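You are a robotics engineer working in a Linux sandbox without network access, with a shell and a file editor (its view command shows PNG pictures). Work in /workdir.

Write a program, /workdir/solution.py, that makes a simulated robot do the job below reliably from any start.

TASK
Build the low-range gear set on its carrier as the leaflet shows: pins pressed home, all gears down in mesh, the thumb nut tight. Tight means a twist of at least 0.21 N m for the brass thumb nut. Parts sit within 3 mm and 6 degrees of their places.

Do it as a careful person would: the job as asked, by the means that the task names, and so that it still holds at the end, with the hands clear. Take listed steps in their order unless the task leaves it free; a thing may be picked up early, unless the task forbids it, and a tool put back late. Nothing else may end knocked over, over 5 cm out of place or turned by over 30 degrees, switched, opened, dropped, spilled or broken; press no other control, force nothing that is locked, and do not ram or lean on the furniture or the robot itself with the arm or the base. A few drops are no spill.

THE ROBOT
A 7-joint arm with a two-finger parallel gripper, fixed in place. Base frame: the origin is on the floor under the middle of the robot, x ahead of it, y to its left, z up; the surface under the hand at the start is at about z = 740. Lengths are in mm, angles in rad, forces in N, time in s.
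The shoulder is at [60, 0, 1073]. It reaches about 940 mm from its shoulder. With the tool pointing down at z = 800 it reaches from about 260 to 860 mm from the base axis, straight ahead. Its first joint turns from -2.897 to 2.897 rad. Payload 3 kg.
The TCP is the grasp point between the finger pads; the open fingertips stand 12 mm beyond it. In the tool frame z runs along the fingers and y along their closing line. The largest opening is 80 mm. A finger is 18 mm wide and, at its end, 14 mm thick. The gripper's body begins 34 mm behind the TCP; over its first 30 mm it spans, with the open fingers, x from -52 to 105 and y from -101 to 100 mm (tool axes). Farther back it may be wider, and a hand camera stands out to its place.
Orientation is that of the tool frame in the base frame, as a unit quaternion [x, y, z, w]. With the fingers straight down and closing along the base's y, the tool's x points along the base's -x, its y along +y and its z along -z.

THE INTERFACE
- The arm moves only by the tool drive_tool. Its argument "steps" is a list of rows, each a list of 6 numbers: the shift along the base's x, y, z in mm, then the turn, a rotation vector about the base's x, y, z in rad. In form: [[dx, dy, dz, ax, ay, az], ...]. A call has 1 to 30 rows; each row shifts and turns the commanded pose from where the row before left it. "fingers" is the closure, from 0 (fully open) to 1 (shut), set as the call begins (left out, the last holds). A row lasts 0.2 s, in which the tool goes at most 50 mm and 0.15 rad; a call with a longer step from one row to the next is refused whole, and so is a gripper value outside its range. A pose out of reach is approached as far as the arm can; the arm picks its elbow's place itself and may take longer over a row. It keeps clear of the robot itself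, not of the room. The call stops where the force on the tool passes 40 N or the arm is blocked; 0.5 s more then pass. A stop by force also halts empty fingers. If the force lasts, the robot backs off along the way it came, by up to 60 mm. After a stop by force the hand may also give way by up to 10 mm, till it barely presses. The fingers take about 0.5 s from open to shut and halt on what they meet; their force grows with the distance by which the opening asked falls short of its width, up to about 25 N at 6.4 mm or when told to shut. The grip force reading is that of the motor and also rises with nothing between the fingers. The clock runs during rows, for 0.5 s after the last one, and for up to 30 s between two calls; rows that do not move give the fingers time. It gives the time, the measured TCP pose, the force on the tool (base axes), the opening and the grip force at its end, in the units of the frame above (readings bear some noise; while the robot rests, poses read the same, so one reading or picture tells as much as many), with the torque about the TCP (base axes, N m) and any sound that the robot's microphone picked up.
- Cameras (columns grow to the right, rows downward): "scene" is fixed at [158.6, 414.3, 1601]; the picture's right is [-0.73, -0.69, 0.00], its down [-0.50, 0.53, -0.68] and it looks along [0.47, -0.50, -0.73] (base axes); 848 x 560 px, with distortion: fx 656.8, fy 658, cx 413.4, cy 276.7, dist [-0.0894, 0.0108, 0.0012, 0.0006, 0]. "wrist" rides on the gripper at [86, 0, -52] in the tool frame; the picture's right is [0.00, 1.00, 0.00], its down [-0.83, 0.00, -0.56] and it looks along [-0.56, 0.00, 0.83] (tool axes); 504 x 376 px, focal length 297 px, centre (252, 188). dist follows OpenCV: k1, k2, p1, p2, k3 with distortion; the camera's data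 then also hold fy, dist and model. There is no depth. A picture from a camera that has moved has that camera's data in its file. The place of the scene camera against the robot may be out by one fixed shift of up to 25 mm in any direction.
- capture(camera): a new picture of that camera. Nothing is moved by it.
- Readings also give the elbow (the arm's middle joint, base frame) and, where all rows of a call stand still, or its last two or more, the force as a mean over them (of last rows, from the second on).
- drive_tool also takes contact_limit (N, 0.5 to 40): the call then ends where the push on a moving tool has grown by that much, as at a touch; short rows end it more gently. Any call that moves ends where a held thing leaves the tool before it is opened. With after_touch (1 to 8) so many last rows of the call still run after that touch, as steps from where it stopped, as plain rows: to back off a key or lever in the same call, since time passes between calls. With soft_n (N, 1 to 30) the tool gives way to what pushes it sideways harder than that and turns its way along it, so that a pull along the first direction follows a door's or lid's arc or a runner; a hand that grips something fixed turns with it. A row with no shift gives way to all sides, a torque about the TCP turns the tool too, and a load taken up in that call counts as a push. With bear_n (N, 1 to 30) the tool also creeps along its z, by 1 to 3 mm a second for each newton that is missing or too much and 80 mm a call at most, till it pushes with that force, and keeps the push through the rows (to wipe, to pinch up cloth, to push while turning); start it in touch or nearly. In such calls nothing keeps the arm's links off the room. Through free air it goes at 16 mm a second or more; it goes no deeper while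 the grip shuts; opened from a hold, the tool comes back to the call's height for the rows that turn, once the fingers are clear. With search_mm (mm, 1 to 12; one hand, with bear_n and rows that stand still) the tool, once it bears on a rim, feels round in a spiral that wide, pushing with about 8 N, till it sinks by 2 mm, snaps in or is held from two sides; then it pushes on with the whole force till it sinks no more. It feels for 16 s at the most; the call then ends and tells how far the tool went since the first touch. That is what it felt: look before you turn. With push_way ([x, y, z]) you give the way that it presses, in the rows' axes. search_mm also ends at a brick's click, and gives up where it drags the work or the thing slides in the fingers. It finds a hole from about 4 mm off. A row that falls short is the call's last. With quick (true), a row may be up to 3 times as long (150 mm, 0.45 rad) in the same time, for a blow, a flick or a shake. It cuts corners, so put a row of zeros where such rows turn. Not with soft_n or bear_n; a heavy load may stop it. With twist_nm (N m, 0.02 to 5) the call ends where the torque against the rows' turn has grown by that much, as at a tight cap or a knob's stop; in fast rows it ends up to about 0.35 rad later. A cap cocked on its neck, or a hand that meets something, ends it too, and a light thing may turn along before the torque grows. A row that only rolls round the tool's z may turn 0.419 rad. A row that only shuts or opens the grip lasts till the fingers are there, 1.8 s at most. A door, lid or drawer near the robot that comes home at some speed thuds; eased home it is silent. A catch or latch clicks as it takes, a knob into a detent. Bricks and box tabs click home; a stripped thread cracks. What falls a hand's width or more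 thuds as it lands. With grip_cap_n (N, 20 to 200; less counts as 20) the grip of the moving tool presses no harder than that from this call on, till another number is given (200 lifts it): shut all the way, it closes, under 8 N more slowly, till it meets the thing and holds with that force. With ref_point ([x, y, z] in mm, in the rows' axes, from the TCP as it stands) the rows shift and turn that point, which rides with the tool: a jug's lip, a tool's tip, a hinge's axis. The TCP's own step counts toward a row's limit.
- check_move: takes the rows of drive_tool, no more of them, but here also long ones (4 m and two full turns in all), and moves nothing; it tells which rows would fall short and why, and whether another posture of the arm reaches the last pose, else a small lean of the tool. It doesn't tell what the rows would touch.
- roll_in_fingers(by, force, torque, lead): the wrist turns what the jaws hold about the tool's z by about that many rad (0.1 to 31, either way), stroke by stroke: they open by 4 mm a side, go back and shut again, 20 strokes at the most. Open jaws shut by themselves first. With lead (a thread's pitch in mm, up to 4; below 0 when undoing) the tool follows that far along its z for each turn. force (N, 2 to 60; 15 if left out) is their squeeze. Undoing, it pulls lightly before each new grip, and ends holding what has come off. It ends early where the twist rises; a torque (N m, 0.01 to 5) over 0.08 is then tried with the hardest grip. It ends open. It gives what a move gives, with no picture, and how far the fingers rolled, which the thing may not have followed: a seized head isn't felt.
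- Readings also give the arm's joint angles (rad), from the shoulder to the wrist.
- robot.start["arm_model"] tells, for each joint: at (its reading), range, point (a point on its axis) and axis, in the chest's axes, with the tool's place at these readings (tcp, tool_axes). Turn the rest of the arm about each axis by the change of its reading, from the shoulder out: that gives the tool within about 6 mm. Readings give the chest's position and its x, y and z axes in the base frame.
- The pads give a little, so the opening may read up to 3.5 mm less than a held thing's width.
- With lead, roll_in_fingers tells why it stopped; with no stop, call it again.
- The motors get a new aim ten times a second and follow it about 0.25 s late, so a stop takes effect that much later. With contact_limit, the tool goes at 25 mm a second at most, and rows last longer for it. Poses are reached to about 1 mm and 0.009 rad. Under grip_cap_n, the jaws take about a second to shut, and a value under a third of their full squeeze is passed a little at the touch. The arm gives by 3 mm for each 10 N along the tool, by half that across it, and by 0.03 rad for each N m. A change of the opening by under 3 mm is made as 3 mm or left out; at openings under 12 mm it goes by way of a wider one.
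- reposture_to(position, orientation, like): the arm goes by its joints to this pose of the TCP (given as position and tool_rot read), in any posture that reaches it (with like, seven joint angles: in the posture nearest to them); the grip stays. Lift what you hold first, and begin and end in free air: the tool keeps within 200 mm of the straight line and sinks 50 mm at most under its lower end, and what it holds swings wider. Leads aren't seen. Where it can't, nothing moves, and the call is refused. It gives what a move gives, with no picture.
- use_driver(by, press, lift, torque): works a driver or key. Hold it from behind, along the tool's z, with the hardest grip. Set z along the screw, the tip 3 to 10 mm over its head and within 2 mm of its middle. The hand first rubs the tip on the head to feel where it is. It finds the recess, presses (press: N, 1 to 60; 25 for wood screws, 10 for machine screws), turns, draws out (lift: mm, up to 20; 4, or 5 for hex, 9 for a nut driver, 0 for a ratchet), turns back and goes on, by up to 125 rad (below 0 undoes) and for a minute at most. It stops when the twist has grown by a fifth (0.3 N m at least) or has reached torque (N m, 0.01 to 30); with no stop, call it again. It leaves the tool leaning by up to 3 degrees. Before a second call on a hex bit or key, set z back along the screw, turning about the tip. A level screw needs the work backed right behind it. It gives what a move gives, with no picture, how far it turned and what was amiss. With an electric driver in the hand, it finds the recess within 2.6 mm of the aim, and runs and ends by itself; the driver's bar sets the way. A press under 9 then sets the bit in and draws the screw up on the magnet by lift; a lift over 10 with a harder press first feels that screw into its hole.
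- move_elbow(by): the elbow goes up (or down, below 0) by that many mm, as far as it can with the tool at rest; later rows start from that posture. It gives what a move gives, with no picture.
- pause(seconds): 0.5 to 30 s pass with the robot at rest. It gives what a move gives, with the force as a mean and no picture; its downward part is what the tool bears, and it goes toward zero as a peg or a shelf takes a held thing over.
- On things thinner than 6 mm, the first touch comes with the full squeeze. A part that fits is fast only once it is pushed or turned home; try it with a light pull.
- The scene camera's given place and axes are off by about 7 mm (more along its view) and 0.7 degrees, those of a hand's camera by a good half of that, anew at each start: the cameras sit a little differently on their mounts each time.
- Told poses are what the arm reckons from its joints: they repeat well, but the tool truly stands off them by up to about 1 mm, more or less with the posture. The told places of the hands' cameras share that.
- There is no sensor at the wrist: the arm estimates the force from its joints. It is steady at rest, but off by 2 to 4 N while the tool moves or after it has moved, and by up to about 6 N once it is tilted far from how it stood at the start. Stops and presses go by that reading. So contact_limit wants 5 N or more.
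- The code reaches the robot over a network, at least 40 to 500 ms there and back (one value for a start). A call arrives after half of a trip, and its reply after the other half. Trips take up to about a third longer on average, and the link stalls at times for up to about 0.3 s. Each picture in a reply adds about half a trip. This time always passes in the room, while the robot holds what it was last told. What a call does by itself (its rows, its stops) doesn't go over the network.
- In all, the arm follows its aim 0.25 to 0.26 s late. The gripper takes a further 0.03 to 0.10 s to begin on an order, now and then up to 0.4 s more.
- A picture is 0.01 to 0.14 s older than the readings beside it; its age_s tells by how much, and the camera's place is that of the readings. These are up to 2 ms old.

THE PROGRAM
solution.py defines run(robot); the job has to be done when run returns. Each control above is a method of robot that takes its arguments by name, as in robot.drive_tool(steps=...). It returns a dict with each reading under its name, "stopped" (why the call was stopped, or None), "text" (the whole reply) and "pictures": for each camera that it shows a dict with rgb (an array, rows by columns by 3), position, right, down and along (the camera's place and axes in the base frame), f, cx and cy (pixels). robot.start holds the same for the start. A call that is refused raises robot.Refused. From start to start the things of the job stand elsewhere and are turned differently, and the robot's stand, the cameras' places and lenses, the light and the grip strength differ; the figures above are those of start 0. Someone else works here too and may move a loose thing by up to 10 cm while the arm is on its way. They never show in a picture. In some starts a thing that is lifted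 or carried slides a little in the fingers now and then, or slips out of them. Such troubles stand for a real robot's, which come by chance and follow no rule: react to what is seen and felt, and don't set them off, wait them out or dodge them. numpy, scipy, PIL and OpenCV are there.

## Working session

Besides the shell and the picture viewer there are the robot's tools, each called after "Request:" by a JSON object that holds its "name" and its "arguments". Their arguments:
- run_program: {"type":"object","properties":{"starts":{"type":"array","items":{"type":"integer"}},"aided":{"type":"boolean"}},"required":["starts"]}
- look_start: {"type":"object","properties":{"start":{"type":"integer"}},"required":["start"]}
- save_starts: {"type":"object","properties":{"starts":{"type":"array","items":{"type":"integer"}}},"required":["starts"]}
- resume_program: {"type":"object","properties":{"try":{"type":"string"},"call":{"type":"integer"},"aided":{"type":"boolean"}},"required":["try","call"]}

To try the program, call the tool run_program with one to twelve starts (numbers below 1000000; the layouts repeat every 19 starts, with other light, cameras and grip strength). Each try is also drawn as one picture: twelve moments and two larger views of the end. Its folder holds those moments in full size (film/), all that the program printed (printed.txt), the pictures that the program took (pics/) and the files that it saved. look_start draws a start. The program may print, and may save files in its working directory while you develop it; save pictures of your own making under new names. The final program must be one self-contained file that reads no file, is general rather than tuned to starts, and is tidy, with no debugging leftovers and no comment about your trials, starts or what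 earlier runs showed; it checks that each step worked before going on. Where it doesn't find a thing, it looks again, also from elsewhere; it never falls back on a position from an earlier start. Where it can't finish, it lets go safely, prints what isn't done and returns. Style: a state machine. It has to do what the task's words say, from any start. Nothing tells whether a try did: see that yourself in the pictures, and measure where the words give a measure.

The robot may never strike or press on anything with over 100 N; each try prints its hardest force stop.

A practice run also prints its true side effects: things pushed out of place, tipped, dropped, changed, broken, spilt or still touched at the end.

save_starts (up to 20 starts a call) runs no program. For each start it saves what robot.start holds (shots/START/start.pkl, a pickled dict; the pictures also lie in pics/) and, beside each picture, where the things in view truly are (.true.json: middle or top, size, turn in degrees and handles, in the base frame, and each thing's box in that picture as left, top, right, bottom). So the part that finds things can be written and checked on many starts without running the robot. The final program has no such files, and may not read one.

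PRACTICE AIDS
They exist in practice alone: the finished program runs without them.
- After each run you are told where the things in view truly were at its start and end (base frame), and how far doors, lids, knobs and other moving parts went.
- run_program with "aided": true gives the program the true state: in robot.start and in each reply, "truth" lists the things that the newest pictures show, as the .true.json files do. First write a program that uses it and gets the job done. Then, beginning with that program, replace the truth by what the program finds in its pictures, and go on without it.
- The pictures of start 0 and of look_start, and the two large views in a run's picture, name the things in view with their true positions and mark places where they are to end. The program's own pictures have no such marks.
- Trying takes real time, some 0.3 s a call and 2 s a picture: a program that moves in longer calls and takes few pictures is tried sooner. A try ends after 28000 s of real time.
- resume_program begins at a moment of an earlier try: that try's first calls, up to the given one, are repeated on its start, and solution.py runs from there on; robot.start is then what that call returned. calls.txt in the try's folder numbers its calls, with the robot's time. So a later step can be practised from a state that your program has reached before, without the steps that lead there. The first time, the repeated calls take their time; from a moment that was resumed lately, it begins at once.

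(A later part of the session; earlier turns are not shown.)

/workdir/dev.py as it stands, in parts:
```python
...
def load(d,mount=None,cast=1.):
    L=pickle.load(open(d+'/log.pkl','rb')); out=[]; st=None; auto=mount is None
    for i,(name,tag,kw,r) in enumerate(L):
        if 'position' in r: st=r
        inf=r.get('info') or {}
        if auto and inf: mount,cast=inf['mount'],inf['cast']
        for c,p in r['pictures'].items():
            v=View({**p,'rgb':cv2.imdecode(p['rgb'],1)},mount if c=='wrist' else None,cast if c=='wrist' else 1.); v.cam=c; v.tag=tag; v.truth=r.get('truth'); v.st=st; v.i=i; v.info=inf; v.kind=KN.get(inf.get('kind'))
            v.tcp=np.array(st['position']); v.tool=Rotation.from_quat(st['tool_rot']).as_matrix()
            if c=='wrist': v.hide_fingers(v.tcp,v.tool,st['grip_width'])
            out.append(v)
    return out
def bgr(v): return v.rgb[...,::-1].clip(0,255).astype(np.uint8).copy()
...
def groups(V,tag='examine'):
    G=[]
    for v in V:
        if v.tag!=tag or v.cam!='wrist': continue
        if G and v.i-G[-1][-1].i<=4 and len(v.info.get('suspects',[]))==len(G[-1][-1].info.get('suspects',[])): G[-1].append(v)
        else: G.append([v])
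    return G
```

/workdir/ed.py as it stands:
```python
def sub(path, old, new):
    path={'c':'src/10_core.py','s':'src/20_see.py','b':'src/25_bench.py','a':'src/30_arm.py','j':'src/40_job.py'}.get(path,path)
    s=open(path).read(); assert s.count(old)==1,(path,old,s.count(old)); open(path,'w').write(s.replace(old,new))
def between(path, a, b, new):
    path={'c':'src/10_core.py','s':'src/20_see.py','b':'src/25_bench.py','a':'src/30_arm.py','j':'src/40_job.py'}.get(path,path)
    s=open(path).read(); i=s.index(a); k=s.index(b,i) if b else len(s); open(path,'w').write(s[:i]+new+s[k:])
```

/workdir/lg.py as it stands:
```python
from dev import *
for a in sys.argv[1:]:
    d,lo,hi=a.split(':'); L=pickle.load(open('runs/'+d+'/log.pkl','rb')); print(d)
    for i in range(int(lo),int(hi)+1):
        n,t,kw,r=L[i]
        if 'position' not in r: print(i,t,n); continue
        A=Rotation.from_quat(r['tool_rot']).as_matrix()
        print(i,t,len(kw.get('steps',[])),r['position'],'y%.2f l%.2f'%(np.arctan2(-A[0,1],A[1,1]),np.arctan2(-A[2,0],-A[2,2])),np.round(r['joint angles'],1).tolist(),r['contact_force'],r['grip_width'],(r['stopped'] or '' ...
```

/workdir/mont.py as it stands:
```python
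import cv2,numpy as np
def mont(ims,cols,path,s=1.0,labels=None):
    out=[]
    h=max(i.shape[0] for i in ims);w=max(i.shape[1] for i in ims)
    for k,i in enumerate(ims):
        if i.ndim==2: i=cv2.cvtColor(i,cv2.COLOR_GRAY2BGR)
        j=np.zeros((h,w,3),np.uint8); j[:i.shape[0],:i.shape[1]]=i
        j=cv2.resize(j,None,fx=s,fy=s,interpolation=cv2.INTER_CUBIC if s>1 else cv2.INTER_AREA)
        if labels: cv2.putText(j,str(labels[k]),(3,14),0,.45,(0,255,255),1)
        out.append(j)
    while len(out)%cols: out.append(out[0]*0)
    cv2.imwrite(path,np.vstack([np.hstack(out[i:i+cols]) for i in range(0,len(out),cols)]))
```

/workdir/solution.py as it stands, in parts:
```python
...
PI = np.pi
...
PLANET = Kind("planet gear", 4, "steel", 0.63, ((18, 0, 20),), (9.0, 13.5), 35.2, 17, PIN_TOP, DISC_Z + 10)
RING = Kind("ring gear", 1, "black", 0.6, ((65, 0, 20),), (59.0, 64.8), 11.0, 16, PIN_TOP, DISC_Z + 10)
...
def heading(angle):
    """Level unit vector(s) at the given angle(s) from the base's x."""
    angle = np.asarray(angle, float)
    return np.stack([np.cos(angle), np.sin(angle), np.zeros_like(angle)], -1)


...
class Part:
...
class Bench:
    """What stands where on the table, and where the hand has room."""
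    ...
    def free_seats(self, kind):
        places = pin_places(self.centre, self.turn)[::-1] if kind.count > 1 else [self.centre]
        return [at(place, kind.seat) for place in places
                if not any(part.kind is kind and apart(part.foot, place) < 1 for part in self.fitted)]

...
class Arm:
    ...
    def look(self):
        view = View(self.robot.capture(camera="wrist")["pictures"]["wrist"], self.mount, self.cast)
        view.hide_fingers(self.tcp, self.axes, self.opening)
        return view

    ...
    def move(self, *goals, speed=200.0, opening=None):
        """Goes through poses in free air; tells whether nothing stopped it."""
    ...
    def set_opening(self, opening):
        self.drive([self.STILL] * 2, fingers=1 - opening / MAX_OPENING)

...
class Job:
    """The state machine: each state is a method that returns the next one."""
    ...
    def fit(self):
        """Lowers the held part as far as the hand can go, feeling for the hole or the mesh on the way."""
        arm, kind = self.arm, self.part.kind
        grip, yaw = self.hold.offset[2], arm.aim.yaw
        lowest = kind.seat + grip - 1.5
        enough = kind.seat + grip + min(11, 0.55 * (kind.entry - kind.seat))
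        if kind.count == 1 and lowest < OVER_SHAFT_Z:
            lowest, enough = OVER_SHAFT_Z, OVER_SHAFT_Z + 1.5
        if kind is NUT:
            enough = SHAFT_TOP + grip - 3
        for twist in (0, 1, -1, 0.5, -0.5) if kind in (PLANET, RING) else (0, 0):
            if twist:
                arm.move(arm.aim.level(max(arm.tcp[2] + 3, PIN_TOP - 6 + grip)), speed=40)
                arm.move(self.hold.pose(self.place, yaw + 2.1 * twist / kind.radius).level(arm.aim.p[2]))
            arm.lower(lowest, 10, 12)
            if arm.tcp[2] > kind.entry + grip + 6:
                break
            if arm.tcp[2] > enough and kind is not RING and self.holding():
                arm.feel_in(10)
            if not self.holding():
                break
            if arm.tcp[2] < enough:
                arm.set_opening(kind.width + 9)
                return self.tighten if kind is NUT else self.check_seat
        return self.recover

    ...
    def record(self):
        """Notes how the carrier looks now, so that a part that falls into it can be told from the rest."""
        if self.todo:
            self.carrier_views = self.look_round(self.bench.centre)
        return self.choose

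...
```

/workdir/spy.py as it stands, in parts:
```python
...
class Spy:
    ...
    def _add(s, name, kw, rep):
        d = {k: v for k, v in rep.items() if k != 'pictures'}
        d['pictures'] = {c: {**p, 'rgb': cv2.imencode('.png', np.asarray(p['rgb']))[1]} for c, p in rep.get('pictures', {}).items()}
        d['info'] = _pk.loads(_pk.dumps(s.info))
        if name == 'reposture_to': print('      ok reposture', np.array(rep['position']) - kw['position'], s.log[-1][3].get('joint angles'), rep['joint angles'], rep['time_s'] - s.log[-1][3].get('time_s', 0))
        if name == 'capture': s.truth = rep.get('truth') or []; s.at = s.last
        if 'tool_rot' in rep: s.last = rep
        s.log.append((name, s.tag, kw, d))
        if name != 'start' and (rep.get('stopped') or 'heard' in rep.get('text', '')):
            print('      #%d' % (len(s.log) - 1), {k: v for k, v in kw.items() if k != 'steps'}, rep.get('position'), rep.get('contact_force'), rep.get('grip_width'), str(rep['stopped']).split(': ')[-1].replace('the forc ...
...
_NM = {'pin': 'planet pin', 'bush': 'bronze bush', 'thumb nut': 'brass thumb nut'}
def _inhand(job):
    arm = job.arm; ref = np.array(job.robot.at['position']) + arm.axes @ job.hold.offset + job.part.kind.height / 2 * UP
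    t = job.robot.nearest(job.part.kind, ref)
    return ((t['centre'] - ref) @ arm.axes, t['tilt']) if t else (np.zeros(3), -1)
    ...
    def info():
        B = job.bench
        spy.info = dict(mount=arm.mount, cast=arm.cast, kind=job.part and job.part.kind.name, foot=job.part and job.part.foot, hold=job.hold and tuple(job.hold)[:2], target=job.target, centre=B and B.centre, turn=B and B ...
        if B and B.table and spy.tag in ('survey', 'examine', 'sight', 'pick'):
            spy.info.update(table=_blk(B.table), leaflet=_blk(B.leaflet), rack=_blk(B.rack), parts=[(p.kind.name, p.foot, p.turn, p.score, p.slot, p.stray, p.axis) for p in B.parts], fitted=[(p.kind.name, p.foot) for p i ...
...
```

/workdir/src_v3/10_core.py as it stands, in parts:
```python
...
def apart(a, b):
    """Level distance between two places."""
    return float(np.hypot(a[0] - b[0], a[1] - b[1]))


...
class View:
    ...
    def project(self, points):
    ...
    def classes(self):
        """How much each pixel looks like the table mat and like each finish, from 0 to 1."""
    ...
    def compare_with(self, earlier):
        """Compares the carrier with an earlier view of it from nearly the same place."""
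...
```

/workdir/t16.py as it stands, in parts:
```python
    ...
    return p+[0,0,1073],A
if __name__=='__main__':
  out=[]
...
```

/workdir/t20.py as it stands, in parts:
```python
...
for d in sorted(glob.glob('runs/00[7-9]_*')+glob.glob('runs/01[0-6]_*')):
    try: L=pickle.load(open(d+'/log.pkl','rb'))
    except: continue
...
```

```bash
cd /workdir && python3 - <<'E'
from ed import *
sub('j','''        for twist in (0, 1, -1, 0.5, -0.5) if kind in (PLANET, RING) else (0, 0):
''','''        twists = (0, 1, -1, 0.5, -0.5) if kind in (PLANET, RING) else (0, 0)
        for twist in twists[1:] if self.tries["seat the part", len(self.todo)] else twists:
''')
E
head -5 runs/029_start17/calls.txt; sed -n 100,102p runs/029_start17/calls.txt
python3 - <<'E'
import pickle,glob,numpy as np
T={}
for d in sorted(glob.glob('/workdir/runs/029_*')):
    L=pickle.load(open(d+'/log.pkl','rb')); out=[]
    for i in range(1,len(L)-1):
        if L[i+1][1]=='record' and L[i][1]!='record':
            inf=L[i+1][3]['info']; out.append((inf['left'],i))
            T[(d[14:],i)]=(L[i][3]['position'],inf['centre'].round(2).tolist(),round(float(inf['turn']),4),inf['mount'].round(3).tolist(),np.round(inf['cast'],4).tolist(),inf['left'],L[i][3]['joint angles'])
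    print(d[14:],out)
open('/workdir/exp4_tab.py','w').write('\nTAB = '+repr(list(T.values()))+'\n')
E
cat > exp4.py <<'E'

import os as _os
_seed = int.from_bytes(_os.urandom(3), 'big'); _R = np.random.default_rng(_seed); NDROP = 4
def _resume(self):
    s = self.robot.start
    pos, centre, turn, mount, cast, left, _ = min(TAB, key=lambda t: np.linalg.norm(np.array(t[0]) - s['position']) + 100 * np.linalg.norm(np.array(t[6]) - s['joint angles']))
    self.arm.mount, self.arm.cast = np.array(mount), np.array(cast); self.bench = B = Bench(np.array(centre), turn)
    while len(self.todo) > left:
        kind = self.todo.pop(0); B.fitted.append(Part(kind, B.free_seats(kind)[0], turn))
    self.share = _seed; self.drops = 0; self.left0 = left; self.since = 0
    self.record(); return self.survey
_resume.__name__ = 'locate_carrier'; Job.locate_carrier = _resume
def HOOK(job, name, state):
    arm = job.arm
    if len(job.robot.log) - job.since > 170: print('      NOT RECOVERED'); return None
    if name == 'carry' and state.__name__ == 'align':
        if job.drops: job.robot.tag = 'x_again'; arm.look(); print('      RECOVERED %s tilt %d' % _inhand(job))
        if job.drops >= NDROP: return None
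        job.drops += 1; job.tries.clear(); job.since = len(job.robot.log)
        way = heading(_R.uniform(0, 2 * PI)) * _R.choice([0, _R.uniform(0, 30), _R.uniform(10, 70), _R.uniform(10, 70)])
        job.robot.tag = 'x_drop'; arm.move(arm.aim._replace(p=arm.aim.p + way)); arm.set_opening(arm.opening + 5); arm.set_opening(0)
        job.robot.tag = 'x_lost'; arm.look(); T = list(job.robot.truth); job.robot.capture(camera='scene'); known = [p.middle for p in job.bench.parts + job.bench.fitted if p.kind is job.part.kind]
        print('      DROP', way, {(tuple((t['centre'] - job.bench.centre).round().tolist()), t['tilt']) for t in T + job.robot.truth if t['name'] == _NM.get(job.part.kind.name, job.part.kind.name) and all(np.linalg.norm(t['centre'] - k) > 8 for k in known)}, 'centre', job.bench.centre)
        return job.recover
    return state
E
cat > mk4.sh <<'E'
cd /workdir; cat src/*.py spy.py exp4_tab.py exp4.py > solution.py; python3 -c "import solution"
E
sh mk4.sh
```

```text
1 1.9 s drive_tool
2 2.2 s capture
3 5.8 s drive_tool
4 6.1 s capture
5 9.6 s drive_tool
100 201.4 s drive_tool
101 208.1 s drive_tool
102 209.5 s drive_tool
029_start12 [(16, 53), (15, 81), (14, 110), (13, 137), (12, 160), (11, 238), (10, 270), (9, 297), (8, 319), (7, 371), (6, 396), (5, 423), (4, 466), (3, 519), (2, 547), (1, 590)]
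029_start17 [(16, 52), (15, 80), (14, 107), (13, 134), (12, 158), (11, 185), (10, 211), (9, 237), (8, 261), (7, 312), (6, 355), (5, 399), (4, 443), (3, 468), (2, 521), (1, 558)]
029_start3 [(16, 53), (15, 86), (14, 112), (13, 138), (12, 162), (11, 188), (10, 215), (9, 241), (8, 292), (7, 318), (6, 343), (5, 372), (4, 397), (3, 422), (2, 452), (1, 477)]
029_start5 [(16, 52), (15, 83), (14, 109), (13, 139), (12, 161), (11, 185), (10, 207), (9, 229), (8, 253), (7, 278), (6, 303), (5, 341), (4, 377), (3, 415), (2, 494), (1, 544)]
```

Request:
{"name": "resume_program", "arguments": {"try": "029_start17", "call": 80, "aided": true}}

```text
start 17: the program ran to its end; ended at 1380 s after 585 calls; force stops 0; side effects: gs pin is still touched; picture: runs/030_start17/film.png
truly, at the start (base frame, mm): bronze bush middle [773.0, 18.0, 756.0], turned 96.0 degrees; planet gear middle [539.0, -137.0, 750.0], turned 20.0 degrees; bronze bush middle [486.0, 18.0, 756.0], turned -81.0 degrees; planet gear middle [468.0, 86.0, 750.0], turned 86.0 degrees; bronze bush middle [813.0, -223.0, 756.0], turned -103.0 degrees; planet gear middle [617.0, -103.0, 750.0], turned 176.0 degrees; bronze bush middle [698.0, -414.0, 756.0], turned 158.0 degrees; planet gear middle [614.0, -353.0, 750.0], turned 73.0 degrees; thrust bearing middle [709.0, 260.0, 745.0], turned -112.0 degrees; sun gear middle [721.0, 180.0, 750.0], turned -100.0 degrees; ring gear middle [557.0, 222.0, 750.0], turned -104.0 degrees; carrier cross middle [803.0, 368.0, 752.0], turned 127.0 degrees; planet pin middle [717.0, -121.0, 770.0], turned -99.0 degrees; planet pin middle [710.0, -165.0, 770.0], turned -99.0 degrees; planet pin middle [703.0, -208.0, 770.0], turned -99.0 degrees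; planet pin middle [696.0, -251.0, 770.0], turned -99.0 degrees
truly, at the end (base frame, mm): bronze bush middle [773.0, 18.0, 756.0], turned 96.0 degrees; planet gear middle [539.0, -137.0, 750.0], turned 20.0 degrees; bronze bush middle [486.0, 18.0, 756.0], turned -81.0 degrees; planet gear middle [468.0, 86.0, 750.0], turned 86.0 degrees; bronze bush middle [813.0, -223.0, 756.0], turned -103.0 degrees; planet gear middle [617.0, -103.0, 750.0], turned 176.0 degrees; bronze bush middle [698.0, -414.0, 756.0], turned 158.0 degrees; planet gear middle [614.0, -353.0, 750.0], turned 73.0 degrees; sun gear middle [721.0, 180.0, 750.0], turned -100.0 degrees; ring gear middle [557.0, 222.0, 750.0], turned -104.0 degrees; carrier cross middle [803.0, 368.0, 752.0], turned 127.0 degrees; planet pin middle [590.0, 41.0, 801.0], turned 51.0 degrees; planet pin middle [584.0, 24.0, 807.0], turned -79.0 degrees; planet pin middle [582.0, -8.0, 796.0], turned 138.0 degrees; planet pin middle [638.0, -8.0, 796.0], turned -100.0 degrees; brass thumb nut middle [783.0, 111.0, 748.0], turned 67.0 degrees
```

Request:
{"name": "resume_program", "arguments": {"try": "029_start3", "call": 162, "aided": true}}

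```text
start 3: the program ran to its end; ended at 984 s after 392 calls; force stops 3, the hardest at 40 N; side effects: none; picture: runs/031_start3/film.png
truly, at the start (base frame, mm): bronze bush middle [576.0, -193.0, 756.0], turned -49.0 degrees; planet gear middle [467.0, -39.0, 750.0], turned 166.0 degrees; bronze bush middle [506.0, -169.0, 756.0], turned -87.0 degrees; planet gear middle [782.0, 26.0, 750.0], turned 82.0 degrees; bronze bush middle [634.0, -173.0, 756.0], turned -179.0 degrees; planet gear middle [496.0, -107.0, 750.0], turned 175.0 degrees; bronze bush middle [671.0, -214.0, 756.0], turned 5.0 degrees; planet gear middle [604.0, -428.0, 750.0], turned 83.0 degrees; thrust bearing middle [891.0, 288.0, 745.0], turned 71.0 degrees; sun gear middle [707.0, 198.0, 750.0], turned 130.0 degrees; ring gear middle [586.0, 191.0, 750.0], turned -91.0 degrees; carrier cross middle [636.0, 415.0, 752.0], turned 38.0 degrees; planet pin middle [757.0, -142.0, 770.0], turned -84.0 degrees; planet pin middle [762.0, -185.0, 770.0], turned -84.0 degrees; planet pin middle [767.0, -229.0, 770.0], turned -84.0 degrees; planet pin middle [771.0, -273.0, 770.0], turned -84.0 degrees
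truly, at the end (base frame, mm): bronze bush middle [639.0, -8.0, 796.0], turned -72.0 degrees; planet gear middle [467.0, -39.0, 750.0], turned 166.0 degrees; bronze bush middle [506.0, -169.0, 756.0], turned -87.0 degrees; planet gear middle [782.0, 26.0, 750.0], turned 82.0 degrees; bronze bush middle [610.0, -13.0, 790.0], turned -20.0 degrees; planet gear middle [496.0, -107.0, 750.0], turned 175.0 degrees; bronze bush middle [521.0, -363.0, 750.0], turned 150.0 degrees; planet gear middle [604.0, -428.0, 750.0], turned 83.0 degrees; thrust bearing middle [891.0, 288.0, 745.0], turned 71.0 degrees; sun gear middle [707.0, 198.0, 750.0], turned 130.0 degrees; ring gear middle [586.0, 191.0, 750.0], turned -91.0 degrees; carrier cross middle [636.0, 415.0, 752.0], turned 38.0 degrees; planet pin middle [638.0, 48.0, 796.0], turned -29.0 degrees; planet pin middle [582.0, 48.0, 796.0], turned 83.0 degrees; planet pin middle [582.0, -8.0, 796.0], turned 144.0 degrees; planet pin middle [638.0, -8.0, 796.0], turned -96.0 degrees
```

```bash
cd /workdir && python3 rep.py 030 031
```

```text
== 030_start17
   carry pin15 DROP [-0.7 13.4  0. ] {((-127.0, 139.0, -35.0), 90)} centre [608.5  20.2 780. ]
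  #42 recover pin15
  #43 survey pin15
   examine pin15 seen pin [481.2 159.  745.9] tilt 88 score 0.82 true ([482.0, 159.0, 745.0], 90)
  #83 park pin15
  #88 doubt pin15
   examine pin15 seen pin [417.3 219.9 746. ] tilt 88 score 0.81 true ([418.0, 220.0, 745.0], 90)
  #113 park pin15
   carry pin15 RECOVERED [-1.3 -1.2 -0.4] tilt 180
   carry pin15 DROP [-30.   58.9   0. ] {((-58.0, 90.0, -26.0), 112)} centre [608.5  20.2 780. ]
  #141 recover pin15
  #142 survey pin15
   examine pin15 seen pin [606.1  67.1 812.3] tilt 38 score 0.59 true ([582.0, -8.0, 796.0], 0)
  #181 doubt pin15
   examine pin15 seen pin [549.8 111.4 756.4] tilt 63 score 0.61 true ([551.0, 110.0, 754.0], 112)
  #199 park pin15
  #210 doubt pin15
   examine pin15 seen pin [524.5 328.1 745.9] tilt 88 score 0.83 true ([525.0, 329.0, 745.0], 90)
  #234 park pin15
   carry pin15 RECOVERED [-1.2 -1.2 -0.4] tilt 0
   carry pin15 DROP [  3.9 -27.    0. ] {((-25.0, 3.0, 26.0), 0)} centre [608.5  20.2 780. ]
  #260 recover pin15
  #261 survey pin15
   examine pin15 seen pin [583.5  24.8 806.5] tilt 0 score 0.24 true ([584.0, 23.0, 806.0], 0)
   examine pin15 seen pin [558.   22.1 811.8] tilt 43 score 0.55 true ([584.0, 23.0, 806.0], 0)
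  #311 doubt pin15
   examine pin15 seen pin [583.6  24.8 806.5] tilt 0 score 0.25 true ([584.0, 23.0, 806.0], 0)
   pick pin15 #330  [715.8 -120.5 811.0] [0.8 -2.0 -2.5] 0.0 the held thing left the tool;
   pick pin15 FELL [([717.0, -120.0, 770.0], 0), ([584.0, 23.0, 806.0], 0)] from [ 715.6 -120.5  744. ] centre [608.5  20.2 780. ]
  #331 recover pin15
  #332 survey pin15
   examine pin15 seen pin [ 736.8 -149.2  758.8] tilt 79 score 0.39 true ([717.0, -120.0, 770.0], 0)
   examine pin15 seen pin [624.8 -38.  793.2] tilt 71 score 0.49 true ([638.0, -8.0, 796.0], 0)
  #387 doubt pin15
   examine pin15 seen pin [583.   24.6 806.5] tilt 0 score 0.23 true ([584.0, 23.0, 806.0], 0)
   carry pin15 RECOVERED [-1.3 -1.   0.2] tilt 0
   carry pin15 DROP [-0.  0.  0.] {((-19.0, 21.0, 21.0), 43), ((-25.0, 3.0, 26.0), 0)} centre [608.5  20.2 780. ]
  #418 recover pin15
  #419 survey pin15
   examine pin15 seen pin [591.1  39.2 803.7] tilt 39 score 0.64 true ([590.0, 41.0, 801.0], 43)
   examine pin15 seen pin [559.3  32.1 812.8] tilt 38 score 0.56 true ([584.0, 23.0, 806.0], 0)
  #471 doubt pin15
   examine pin15 seen pin [580.  28. 807.] tilt 9 score 0.22 true ([584.0, 23.0, 806.0], 0)
  #487 doubt pin15
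   examine pin15 seen pin [590.7  39.5 803.4] tilt 40 score 0.61 true ([590.0, 41.0, 801.0], 43)
  #503 doubt pin15
   examine pin15 seen pin [591.2  39.1 803.8] tilt 39 score 0.65 true ([590.0, 41.0, 801.0], 43)
  #519 doubt pin15
   examine pin15 seen pin [590.9  39.1 803.7] tilt 39 score 0.63 true ([590.0, 41.0, 801.0], 43)
  #535 doubt pin15
   examine pin15 seen pin [590.9  39.2 803.6] tilt 39 score 0.68 true ([590.0, 41.0, 801.0], 43)
  #551 doubt pin15
   examine pin15 seen pin [591.1  39.  803.8] tilt 38 score 0.65 true ([590.0, 41.0, 801.0], 43)
  #569 doubt pin15
   examine pin15 seen pin [591.2  38.8 804. ] tilt 38 score 0.64 true ([590.0, 41.0, 801.0], 43)
   pick pin15 NOT RECOVERED
   pops: {}
== 031_start3
   carry bush12 DROP [ 0. -0.  0.] {((-50.0, -36.0, 18.0), 81)} centre [609.6  21.1 780. ]
  #43 recover bush12
  #44 survey bush12
   examine bush12 seen bush [559.3 -14.5 799.2] tilt 81 score 0.68 true ([560.0, -15.0, 798.0], 81)
  #81 park bush12
   carry bush12 RECOVERED [-1.1  0.8 -0.1] tilt 0
   carry bush12 DROP [13.8 -0.9  0. ] {((0.0, -34.0, 10.0), 98)} centre [609.6  21.1 780. ]
  #107 recover bush12
  #108 survey bush12
   examine bush12 seen bush [609.  -11.4 790.6] tilt 94 score 0.46 true ([610.0, -13.0, 790.0], 98)
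  #143 doubt bush12
   examine bush12 seen bush [609.9 -11.3 791. ] tilt 90 score 0.42 true ([610.0, -13.0, 790.0], 98)
   pick bush12 #158  [617.3 -14.2 831.0] [1.0 0.8 -3.5] 49.6 passed its limit at 40 N (the
  #159 doubt bush12
   examine bush12 seen bush [609.8 -10.7 790.9] tilt 91 score 0.48 true ([610.0, -13.0, 790.0], 98)
   pick bush12 #174  [615.4 -14.7 827.3] [0.0 2.8 0.6] 49.6 passed its limit at 40 N (the
  #175 doubt bush12
   examine bush12 seen bush [609.3 -11.5 790.7] tilt 92 score 0.45 true ([610.0, -13.0, 790.0], 98)
   pick bush12 #190  [604.8 -19.0 835.7] [1.5 0.8 1.5] 33.0 passed its limit at 40 N (the
  #191 doubt bush12
   examine bush12 seen bush [609.5 -11.3 790.8] tilt 91 score 0.42 true ([610.0, -13.0, 790.0], 98)
   carry bush12 RECOVERED [-0.1  0.3 -0.5] tilt 1
   carry bush12 DROP [ 13.6 -41.7   0. ] {((0.0, -34.0, 10.0), 98)} centre [609.6  21.1 780. ]
  #222 recover bush12
  #223 survey bush12
   examine bush12 seen bush [ 515.7 -379.5  751.1] tilt 90 score 0.35 true ([521.0, -363.0, 750.0], 98)
   examine bush12 seen bush [609.7 -10.9 791. ] tilt 90 score 0.41 true ([610.0, -13.0, 790.0], 98)
   examine bush12 seen bush [ 496.1 -109.6  776. ] tilt 0 score 0.14 true ([506.0, -169.0, 756.0], 0)
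   examine bush12 seen bush [464.2 -39.8 776. ] tilt 0 score 0.14 true ([506.0, -169.0, 756.0], 0)
   examine bush12 seen bush [ 491.6 -163.2  779.7] tilt 126 score 0.19 true ([506.0, -169.0, 756.0], 0)
   examine bush12 seen bush [ 757.5 -140.2  776. ] tilt 180 score 0.14 true ([639.0, -8.0, 796.0], 0)
   examine bush12 seen bush [ 830.3   61.8 1021.8] tilt 61 score 0.15 true ([639.0, -8.0, 796.0], 0)
   examine bush12 seen bush [568.4 139.5 776. ] tilt 0 score 0.09 true ([610.0, -13.0, 790.0], 98)
   examine bush12 seen bush [ 771.1 -271.9  776. ] tilt 180 score 0.14 true ([506.0, -169.0, 756.0], 0)
   examine bush12 NOT RECOVERED
   pops: {}
```

```bash
cd /workdir && python3 - <<'E'
import glob,pickle,numpy as np,re
for d in sorted(glob.glob('runs/0[012]*')):
    try: L=pickle.load(open(d+'/log.pkl','rb'))
    except Exception as e: continue
    if len(L)<150: continue
    t0=None;out=[]
    for i,(n,t,kw,r) in enumerate(L):
        if 'position' not in r: continue
        if kw.get('fingers',0)>=.999 and r['grip_width']>5: t0=r['time_s']; p0=np.array(r['position'])
        if 'left the tool' in str(r.get('stopped')):
            inf=r.get('info') or {}; c=inf.get('centre'); p=np.array(r['position'])
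            out.append('%s %s dt %.1f moved %.0f z %.0f dc %.0f'%(t,inf.get('kind'),r['time_s']-t0,np.linalg.norm((p-p0)[:2]),p[2],np.linalg.norm((p-c)[:2]) if c is not None else -1))
    print(d[5:],len(L),out)
E
```

```text
009_start0 318 []
009_start2 312 []
011_start1 485 []
011_start11 418 []
011_start14 426 []
011_start15 446 ['carry planet gear dt 6.6 moved 192 z 918 dc 41']
011_start4 492 []
011_start6 474 []
011_start8 574 ['pick bush dt 1.3 moved 1 z 796 dc 367', 'carry sun gear dt 5.0 moved 116 z 916 dc 57', 'carry carrier cross dt 5.9 moved 278 z 917 dc 101', 'pick thumb nut dt 1.3 moved 1 z 786 dc 355']
011_start9 313 ['pick bush dt 1.3 moved 1 z 796 dc 189']
012_start14 500 []
012_start4 453 []
013_start0 1208 []
014_start2 277 []
016_start1 432 []
016_start8 492 ['carry bush dt 3.7 moved 17 z 816 dc 177']
016_start9 423 ['pick pin dt 1.7 moved 0 z 810 dc 307']
025_start10 423 ['pick pin dt 1.4 moved 1 z 812 dc 216']
025_start12 213 ['carry pin dt 8.9 moved 330 z 915 dc 40', 'carry pin dt 3.3 moved 25 z 828 dc 344']
025_start13 416 []
025_start15 480 ['carry bush dt 6.5 moved 297 z 811 dc 147', 'pick thrust bearing dt 2.0 moved 0 z 779 dc 216', 'carry ring gear dt 6.9 moved 70 z 847 dc 170']
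025_start16 442 []
025_start17 387 []
025_start18 515 ['pick pin dt 1.6 moved 1 z 811 dc 193', 'carry planet gear dt 8.5 moved 126 z 802 dc 167', 'carry planet gear dt 5.4 moved 37 z 869 dc 111', 'pick planet gear dt 1.6 moved 0 z 782 dc 146']
025_start3 381 []
025_start5 174 ['carry pin dt 4.7 moved 28 z 858 dc 223']
025_start7 413 []
029_start12 657 ['pick bush dt 1.8 moved 1 z 791 dc 198', 'carry sun gear dt 6.2 moved 1 z 805 dc 161']
029_start17 624 ['carry sun gear dt 3.6 moved 10 z 809 dc 185']
029_start3 543 []
029_start5 644 ['carry carrier cross dt 3.9 moved 62 z 806 dc 393', 'pick thumb nut dt 1.8 moved 0 z 780 dc 363']
```

```bash
cd /workdir && cat > t23.py <<'E'
from dev import *
# carrier examinations: views, reference and change mask
def carrier_cases(d):
    V=load(d); ref=[v for v in V if v.tag=='locate_carrier' and v.cam=='wrist' and v.i>0][-4:]; out=[]
    for G in groups(V):
        c=G[0].info['centre']
        if len(G)==4 and all(apart(v.tcp,c)<3 for v in G):
            R=[v for v in V if v.tag=='record' and v.i<G[0].i][-4:] or ref
            out.append((G,[min(R,key=lambda r:np.linalg.norm(r.place-v.place)) for v in G]))
    return out
if __name__=='__main__':
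    ims=[];lab=[]
    for a in sys.argv[1:]:
        d,i=a.split(':'); G,R=min(carrier_cases('runs/'+d),key=lambda c:abs(c[0][0].i-int(i)))
        for v,r in zip(G,R): v.compare_with(r)
        u=G[0].project(G[0].info['centre']).astype(int); cut=lambda im:cv2.resize(im[max(u[1]-150,0):max(u[1]-150,0)+280,u[0]-160:u[0]+160],None,fx=1.2,fy=1.2)
        ims+=[cut(bgr(v)) for v in G]+[cut((np.dstack([np.maximum(v.unchanged,v.classes['ground'])]*3)*255).astype(np.uint8)) for v in G]; lab+=[str(v.i) for v in G]*2
    mont(ims,4,'v/a.png',1,lab)
E
python3 t23.py 030_start17:285 031_start3:130
```

```text
(no output)
```

View /workdir/v/a.png

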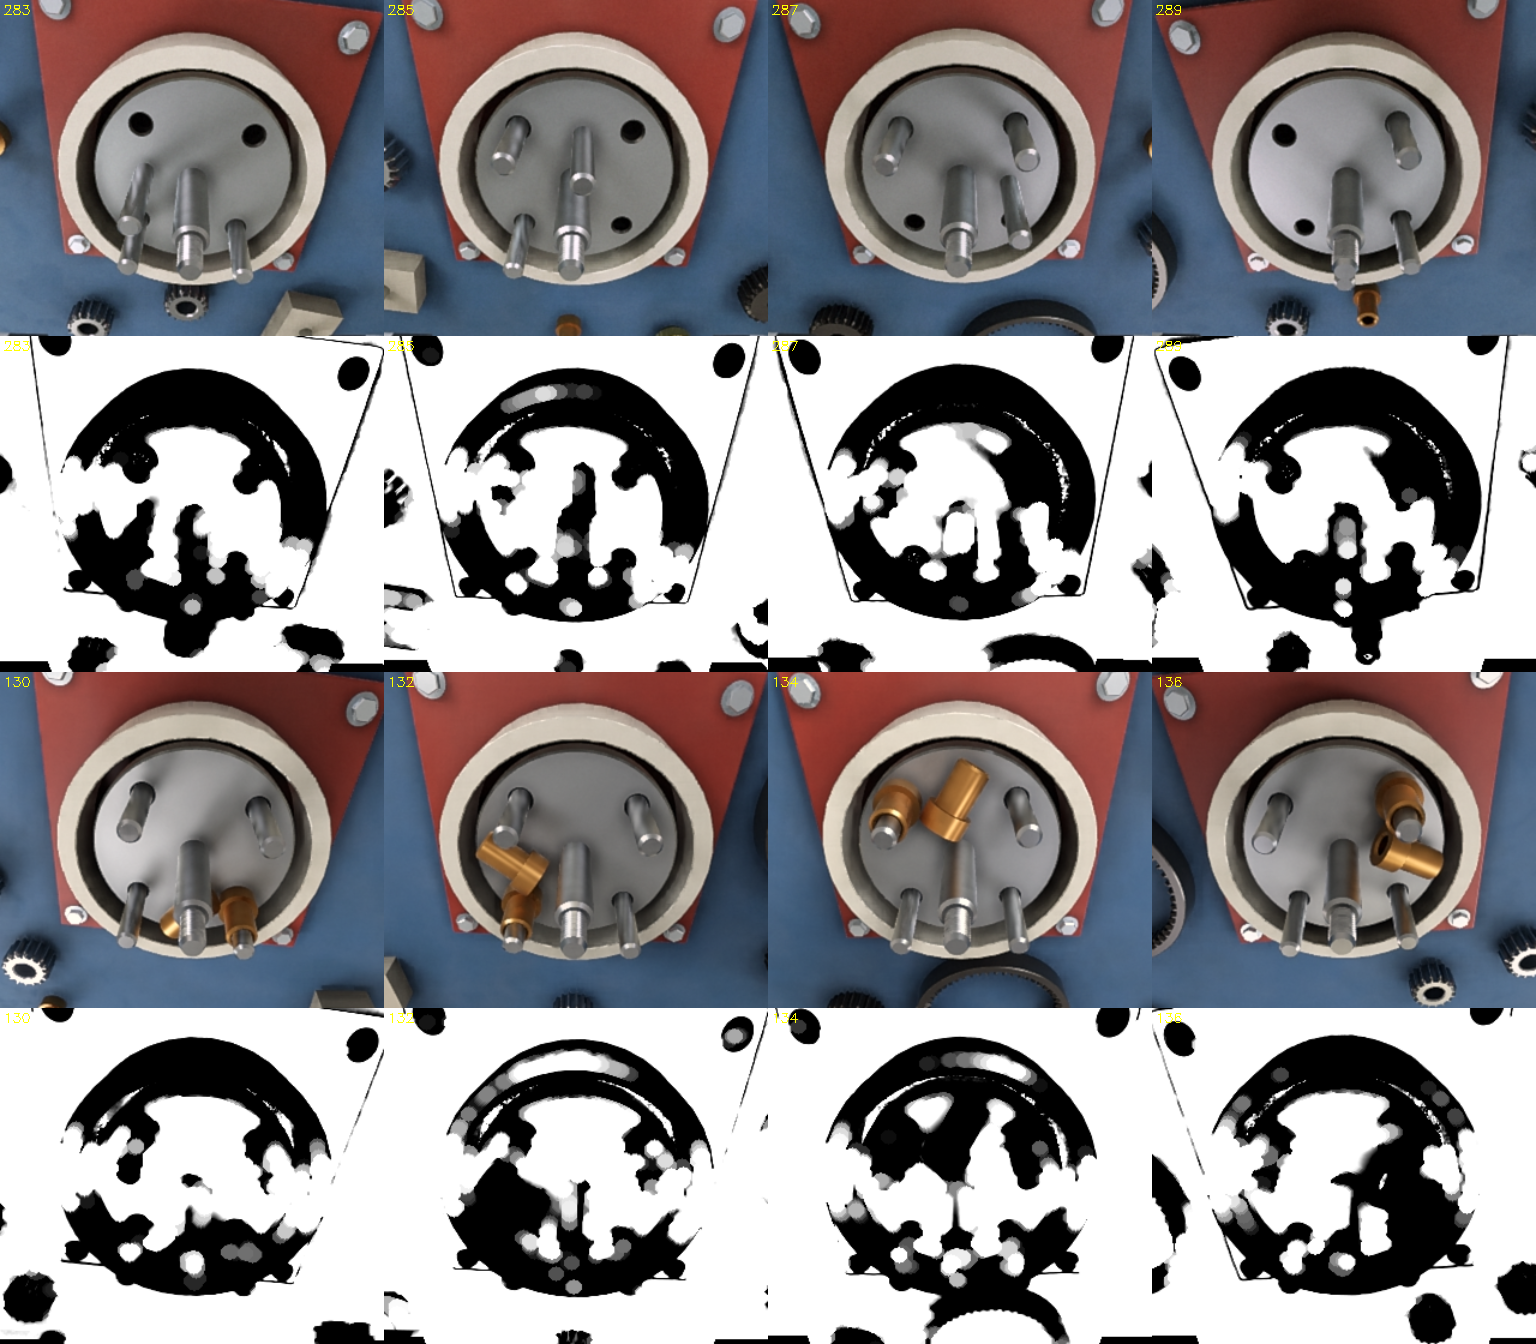

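```bash
cd /workdir && python3 - <<'E'
from ed import *
sub('dev.py',"        if auto and inf: mount,cast=inf['mount'],inf['cast']\n","        if auto: mount,cast=L[-1][3]['info']['mount'],L[-1][3]['info']['cast']\n")
E
python3 t23.py 030_start17:285 031_start3:130; python3 lg.py 030_start17:482:490 031_start3:138:144 031_start3:154:159 | cut -c1-170; nproc; uptime
```

```text
030_start17
482 examine capture
483 sight 2 [609.0, 20.6, 917.0] y3.03 l0.00 [-0.2, 0.2, 0.2, 2.2, -0.1, 0.7, -2.9] [-0.2, 0.2, -2.0] 80.1   
484 sight 7 [598.6, 32.3, 917.2] y2.35 l-0.45 [0.1, 0.2, -0.0, 2.4, -0.8, 0.5, -1.5] [-1.4, -1.4, -2.9] 26.8   
485 sight 3 [598.8, 33.0, 865.6] y2.35 l-0.45 [0.1, 0.3, -0.1, 2.3, -1.0, 0.4, -1.4] [-1.0, -0.8, -0.9] 26.8   
486 pick 2 [599.5, 32.9, 847.6] y2.35 l-0.45 [0.1, 0.3, -0.1, 2.3, -1.1, 0.4, -1.3] [-2.0, -1.0, 2.1] 26.8   
487 pick 8 [600.0, 33.6, 847.3] y2.35 l-0.45 [0.1, 0.3, -0.1, 2.3, -1.1, 0.4, -1.3] [-1.4, -1.9, -0.8] 26.8 the force on the tool changed by  
488 examine 4 [598.3, 33.1, 916.9] y2.35 l-0.45 [0.1, 0.2, -0.0, 2.4, -0.8, 0.5, -1.5] [-1.2, 0.0, -1.3] 26.8   
489 examine 18 [608.9, 19.9, 916.8] y0.04 l0.00 [0.1, 0.2, -0.1, 2.2, 0.0, 0.7, -0.0] [-0.2, 0.0, 0.1] 79.8   
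490 examine 2 [609.0, 19.9, 916.9] y0.04 l0.00 [0.1, 0.2, -0.1, 2.2, 0.0, 0.7, -0.0] [-0.3, -0.1, 0.0] 79.8   
031_start3
138 sight 2 [608.8, 20.7, 936.9] y3.04 l0.00 [-0.8, 0.3, 0.9, 2.2, -0.3, 0.8, -2.8] [2.1, 1.5, -0.5] 79.7   
139 sight 0 [609.3, 20.7, 937.0] y3.04 l0.00 [-0.1, 0.2, 0.1, 2.2, -0.0, 0.8, -3.0] [2.2, 1.1, -0.7] 79.7   
140 sight 17 [603.4, -20.3, 916.6] y0.93 l0.25 [-0.0, 0.2, -0.0, 2.3, 0.4, 0.5, -1.3] [1.9, 1.3, -0.3] 33.0   
141 sight 4 [603.4, -20.3, 843.7] y0.93 l0.25 [-0.1, 0.3, 0.0, 2.3, 0.5, 0.4, -1.5] [1.0, 2.2, 1.0] 33.0   
142 pick 2 [604.2, -20.9, 836.7] y0.93 l0.25 [-0.1, 0.4, 0.0, 2.3, 0.5, 0.4, -1.5] [-3.1, 2.8, 28.2] 33.9   
143 pick 11 [605.2, -21.1, 836.7] y0.93 l0.25 [-0.1, 0.4, 0.0, 2.3, 0.5, 0.4, -1.5] [-1.3, 0.9, 7.1] 33.3 the force on the tool changed by  
144 examine 5 [604.9, -21.4, 916.4] y0.93 l0.25 [-0.1, 0.2, -0.0, 2.3, 0.4, 0.6, -1.3] [1.5, 1.4, -0.6] 33.0   
031_start3
154 examine capture
155 sight 2 [609.1, 21.3, 916.8] y3.04 l-0.00 [-0.2, 0.2, 0.2, 2.2, -0.1, 0.7, -2.9] [0.0, 0.7, 0.2] 79.7   
156 sight 27 [615.0, -14.2, 916.5] y-0.49 l-0.65 [0.0, 0.6, -0.2, 1.6, 0.3, 1.6, 0.2] [-0.4, 1.6, -2.3] 49.6   
157 sight 3 [615.2, -14.5, 845.1] y-0.49 l-0.65 [0.0, 0.7, -0.1, 1.6, 0.3, 1.4, 0.2] [0.5, 0.1, -2.0] 49.6   
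158 pick 2 [617.3, -14.2, 831.0] y-0.49 l-0.65 [0.0, 0.7, -0.2, 1.6, 0.3, 1.4, 0.2] [1.0, 0.8, -3.5] 49.6 the force on the tool passed its  
159 pick 9 [617.8, -14.7, 805.5] y-0.49 l-0.65 [0.0, 0.8, -0.2, 1.6, 0.3, 1.4, 0.2] [-0.2, 1.1, -0.2] 49.6 the force on the tool changed by  
2
 18:57:26 up  9:39,  0 users,  load average: 0.63, 0.27, 0.14
```

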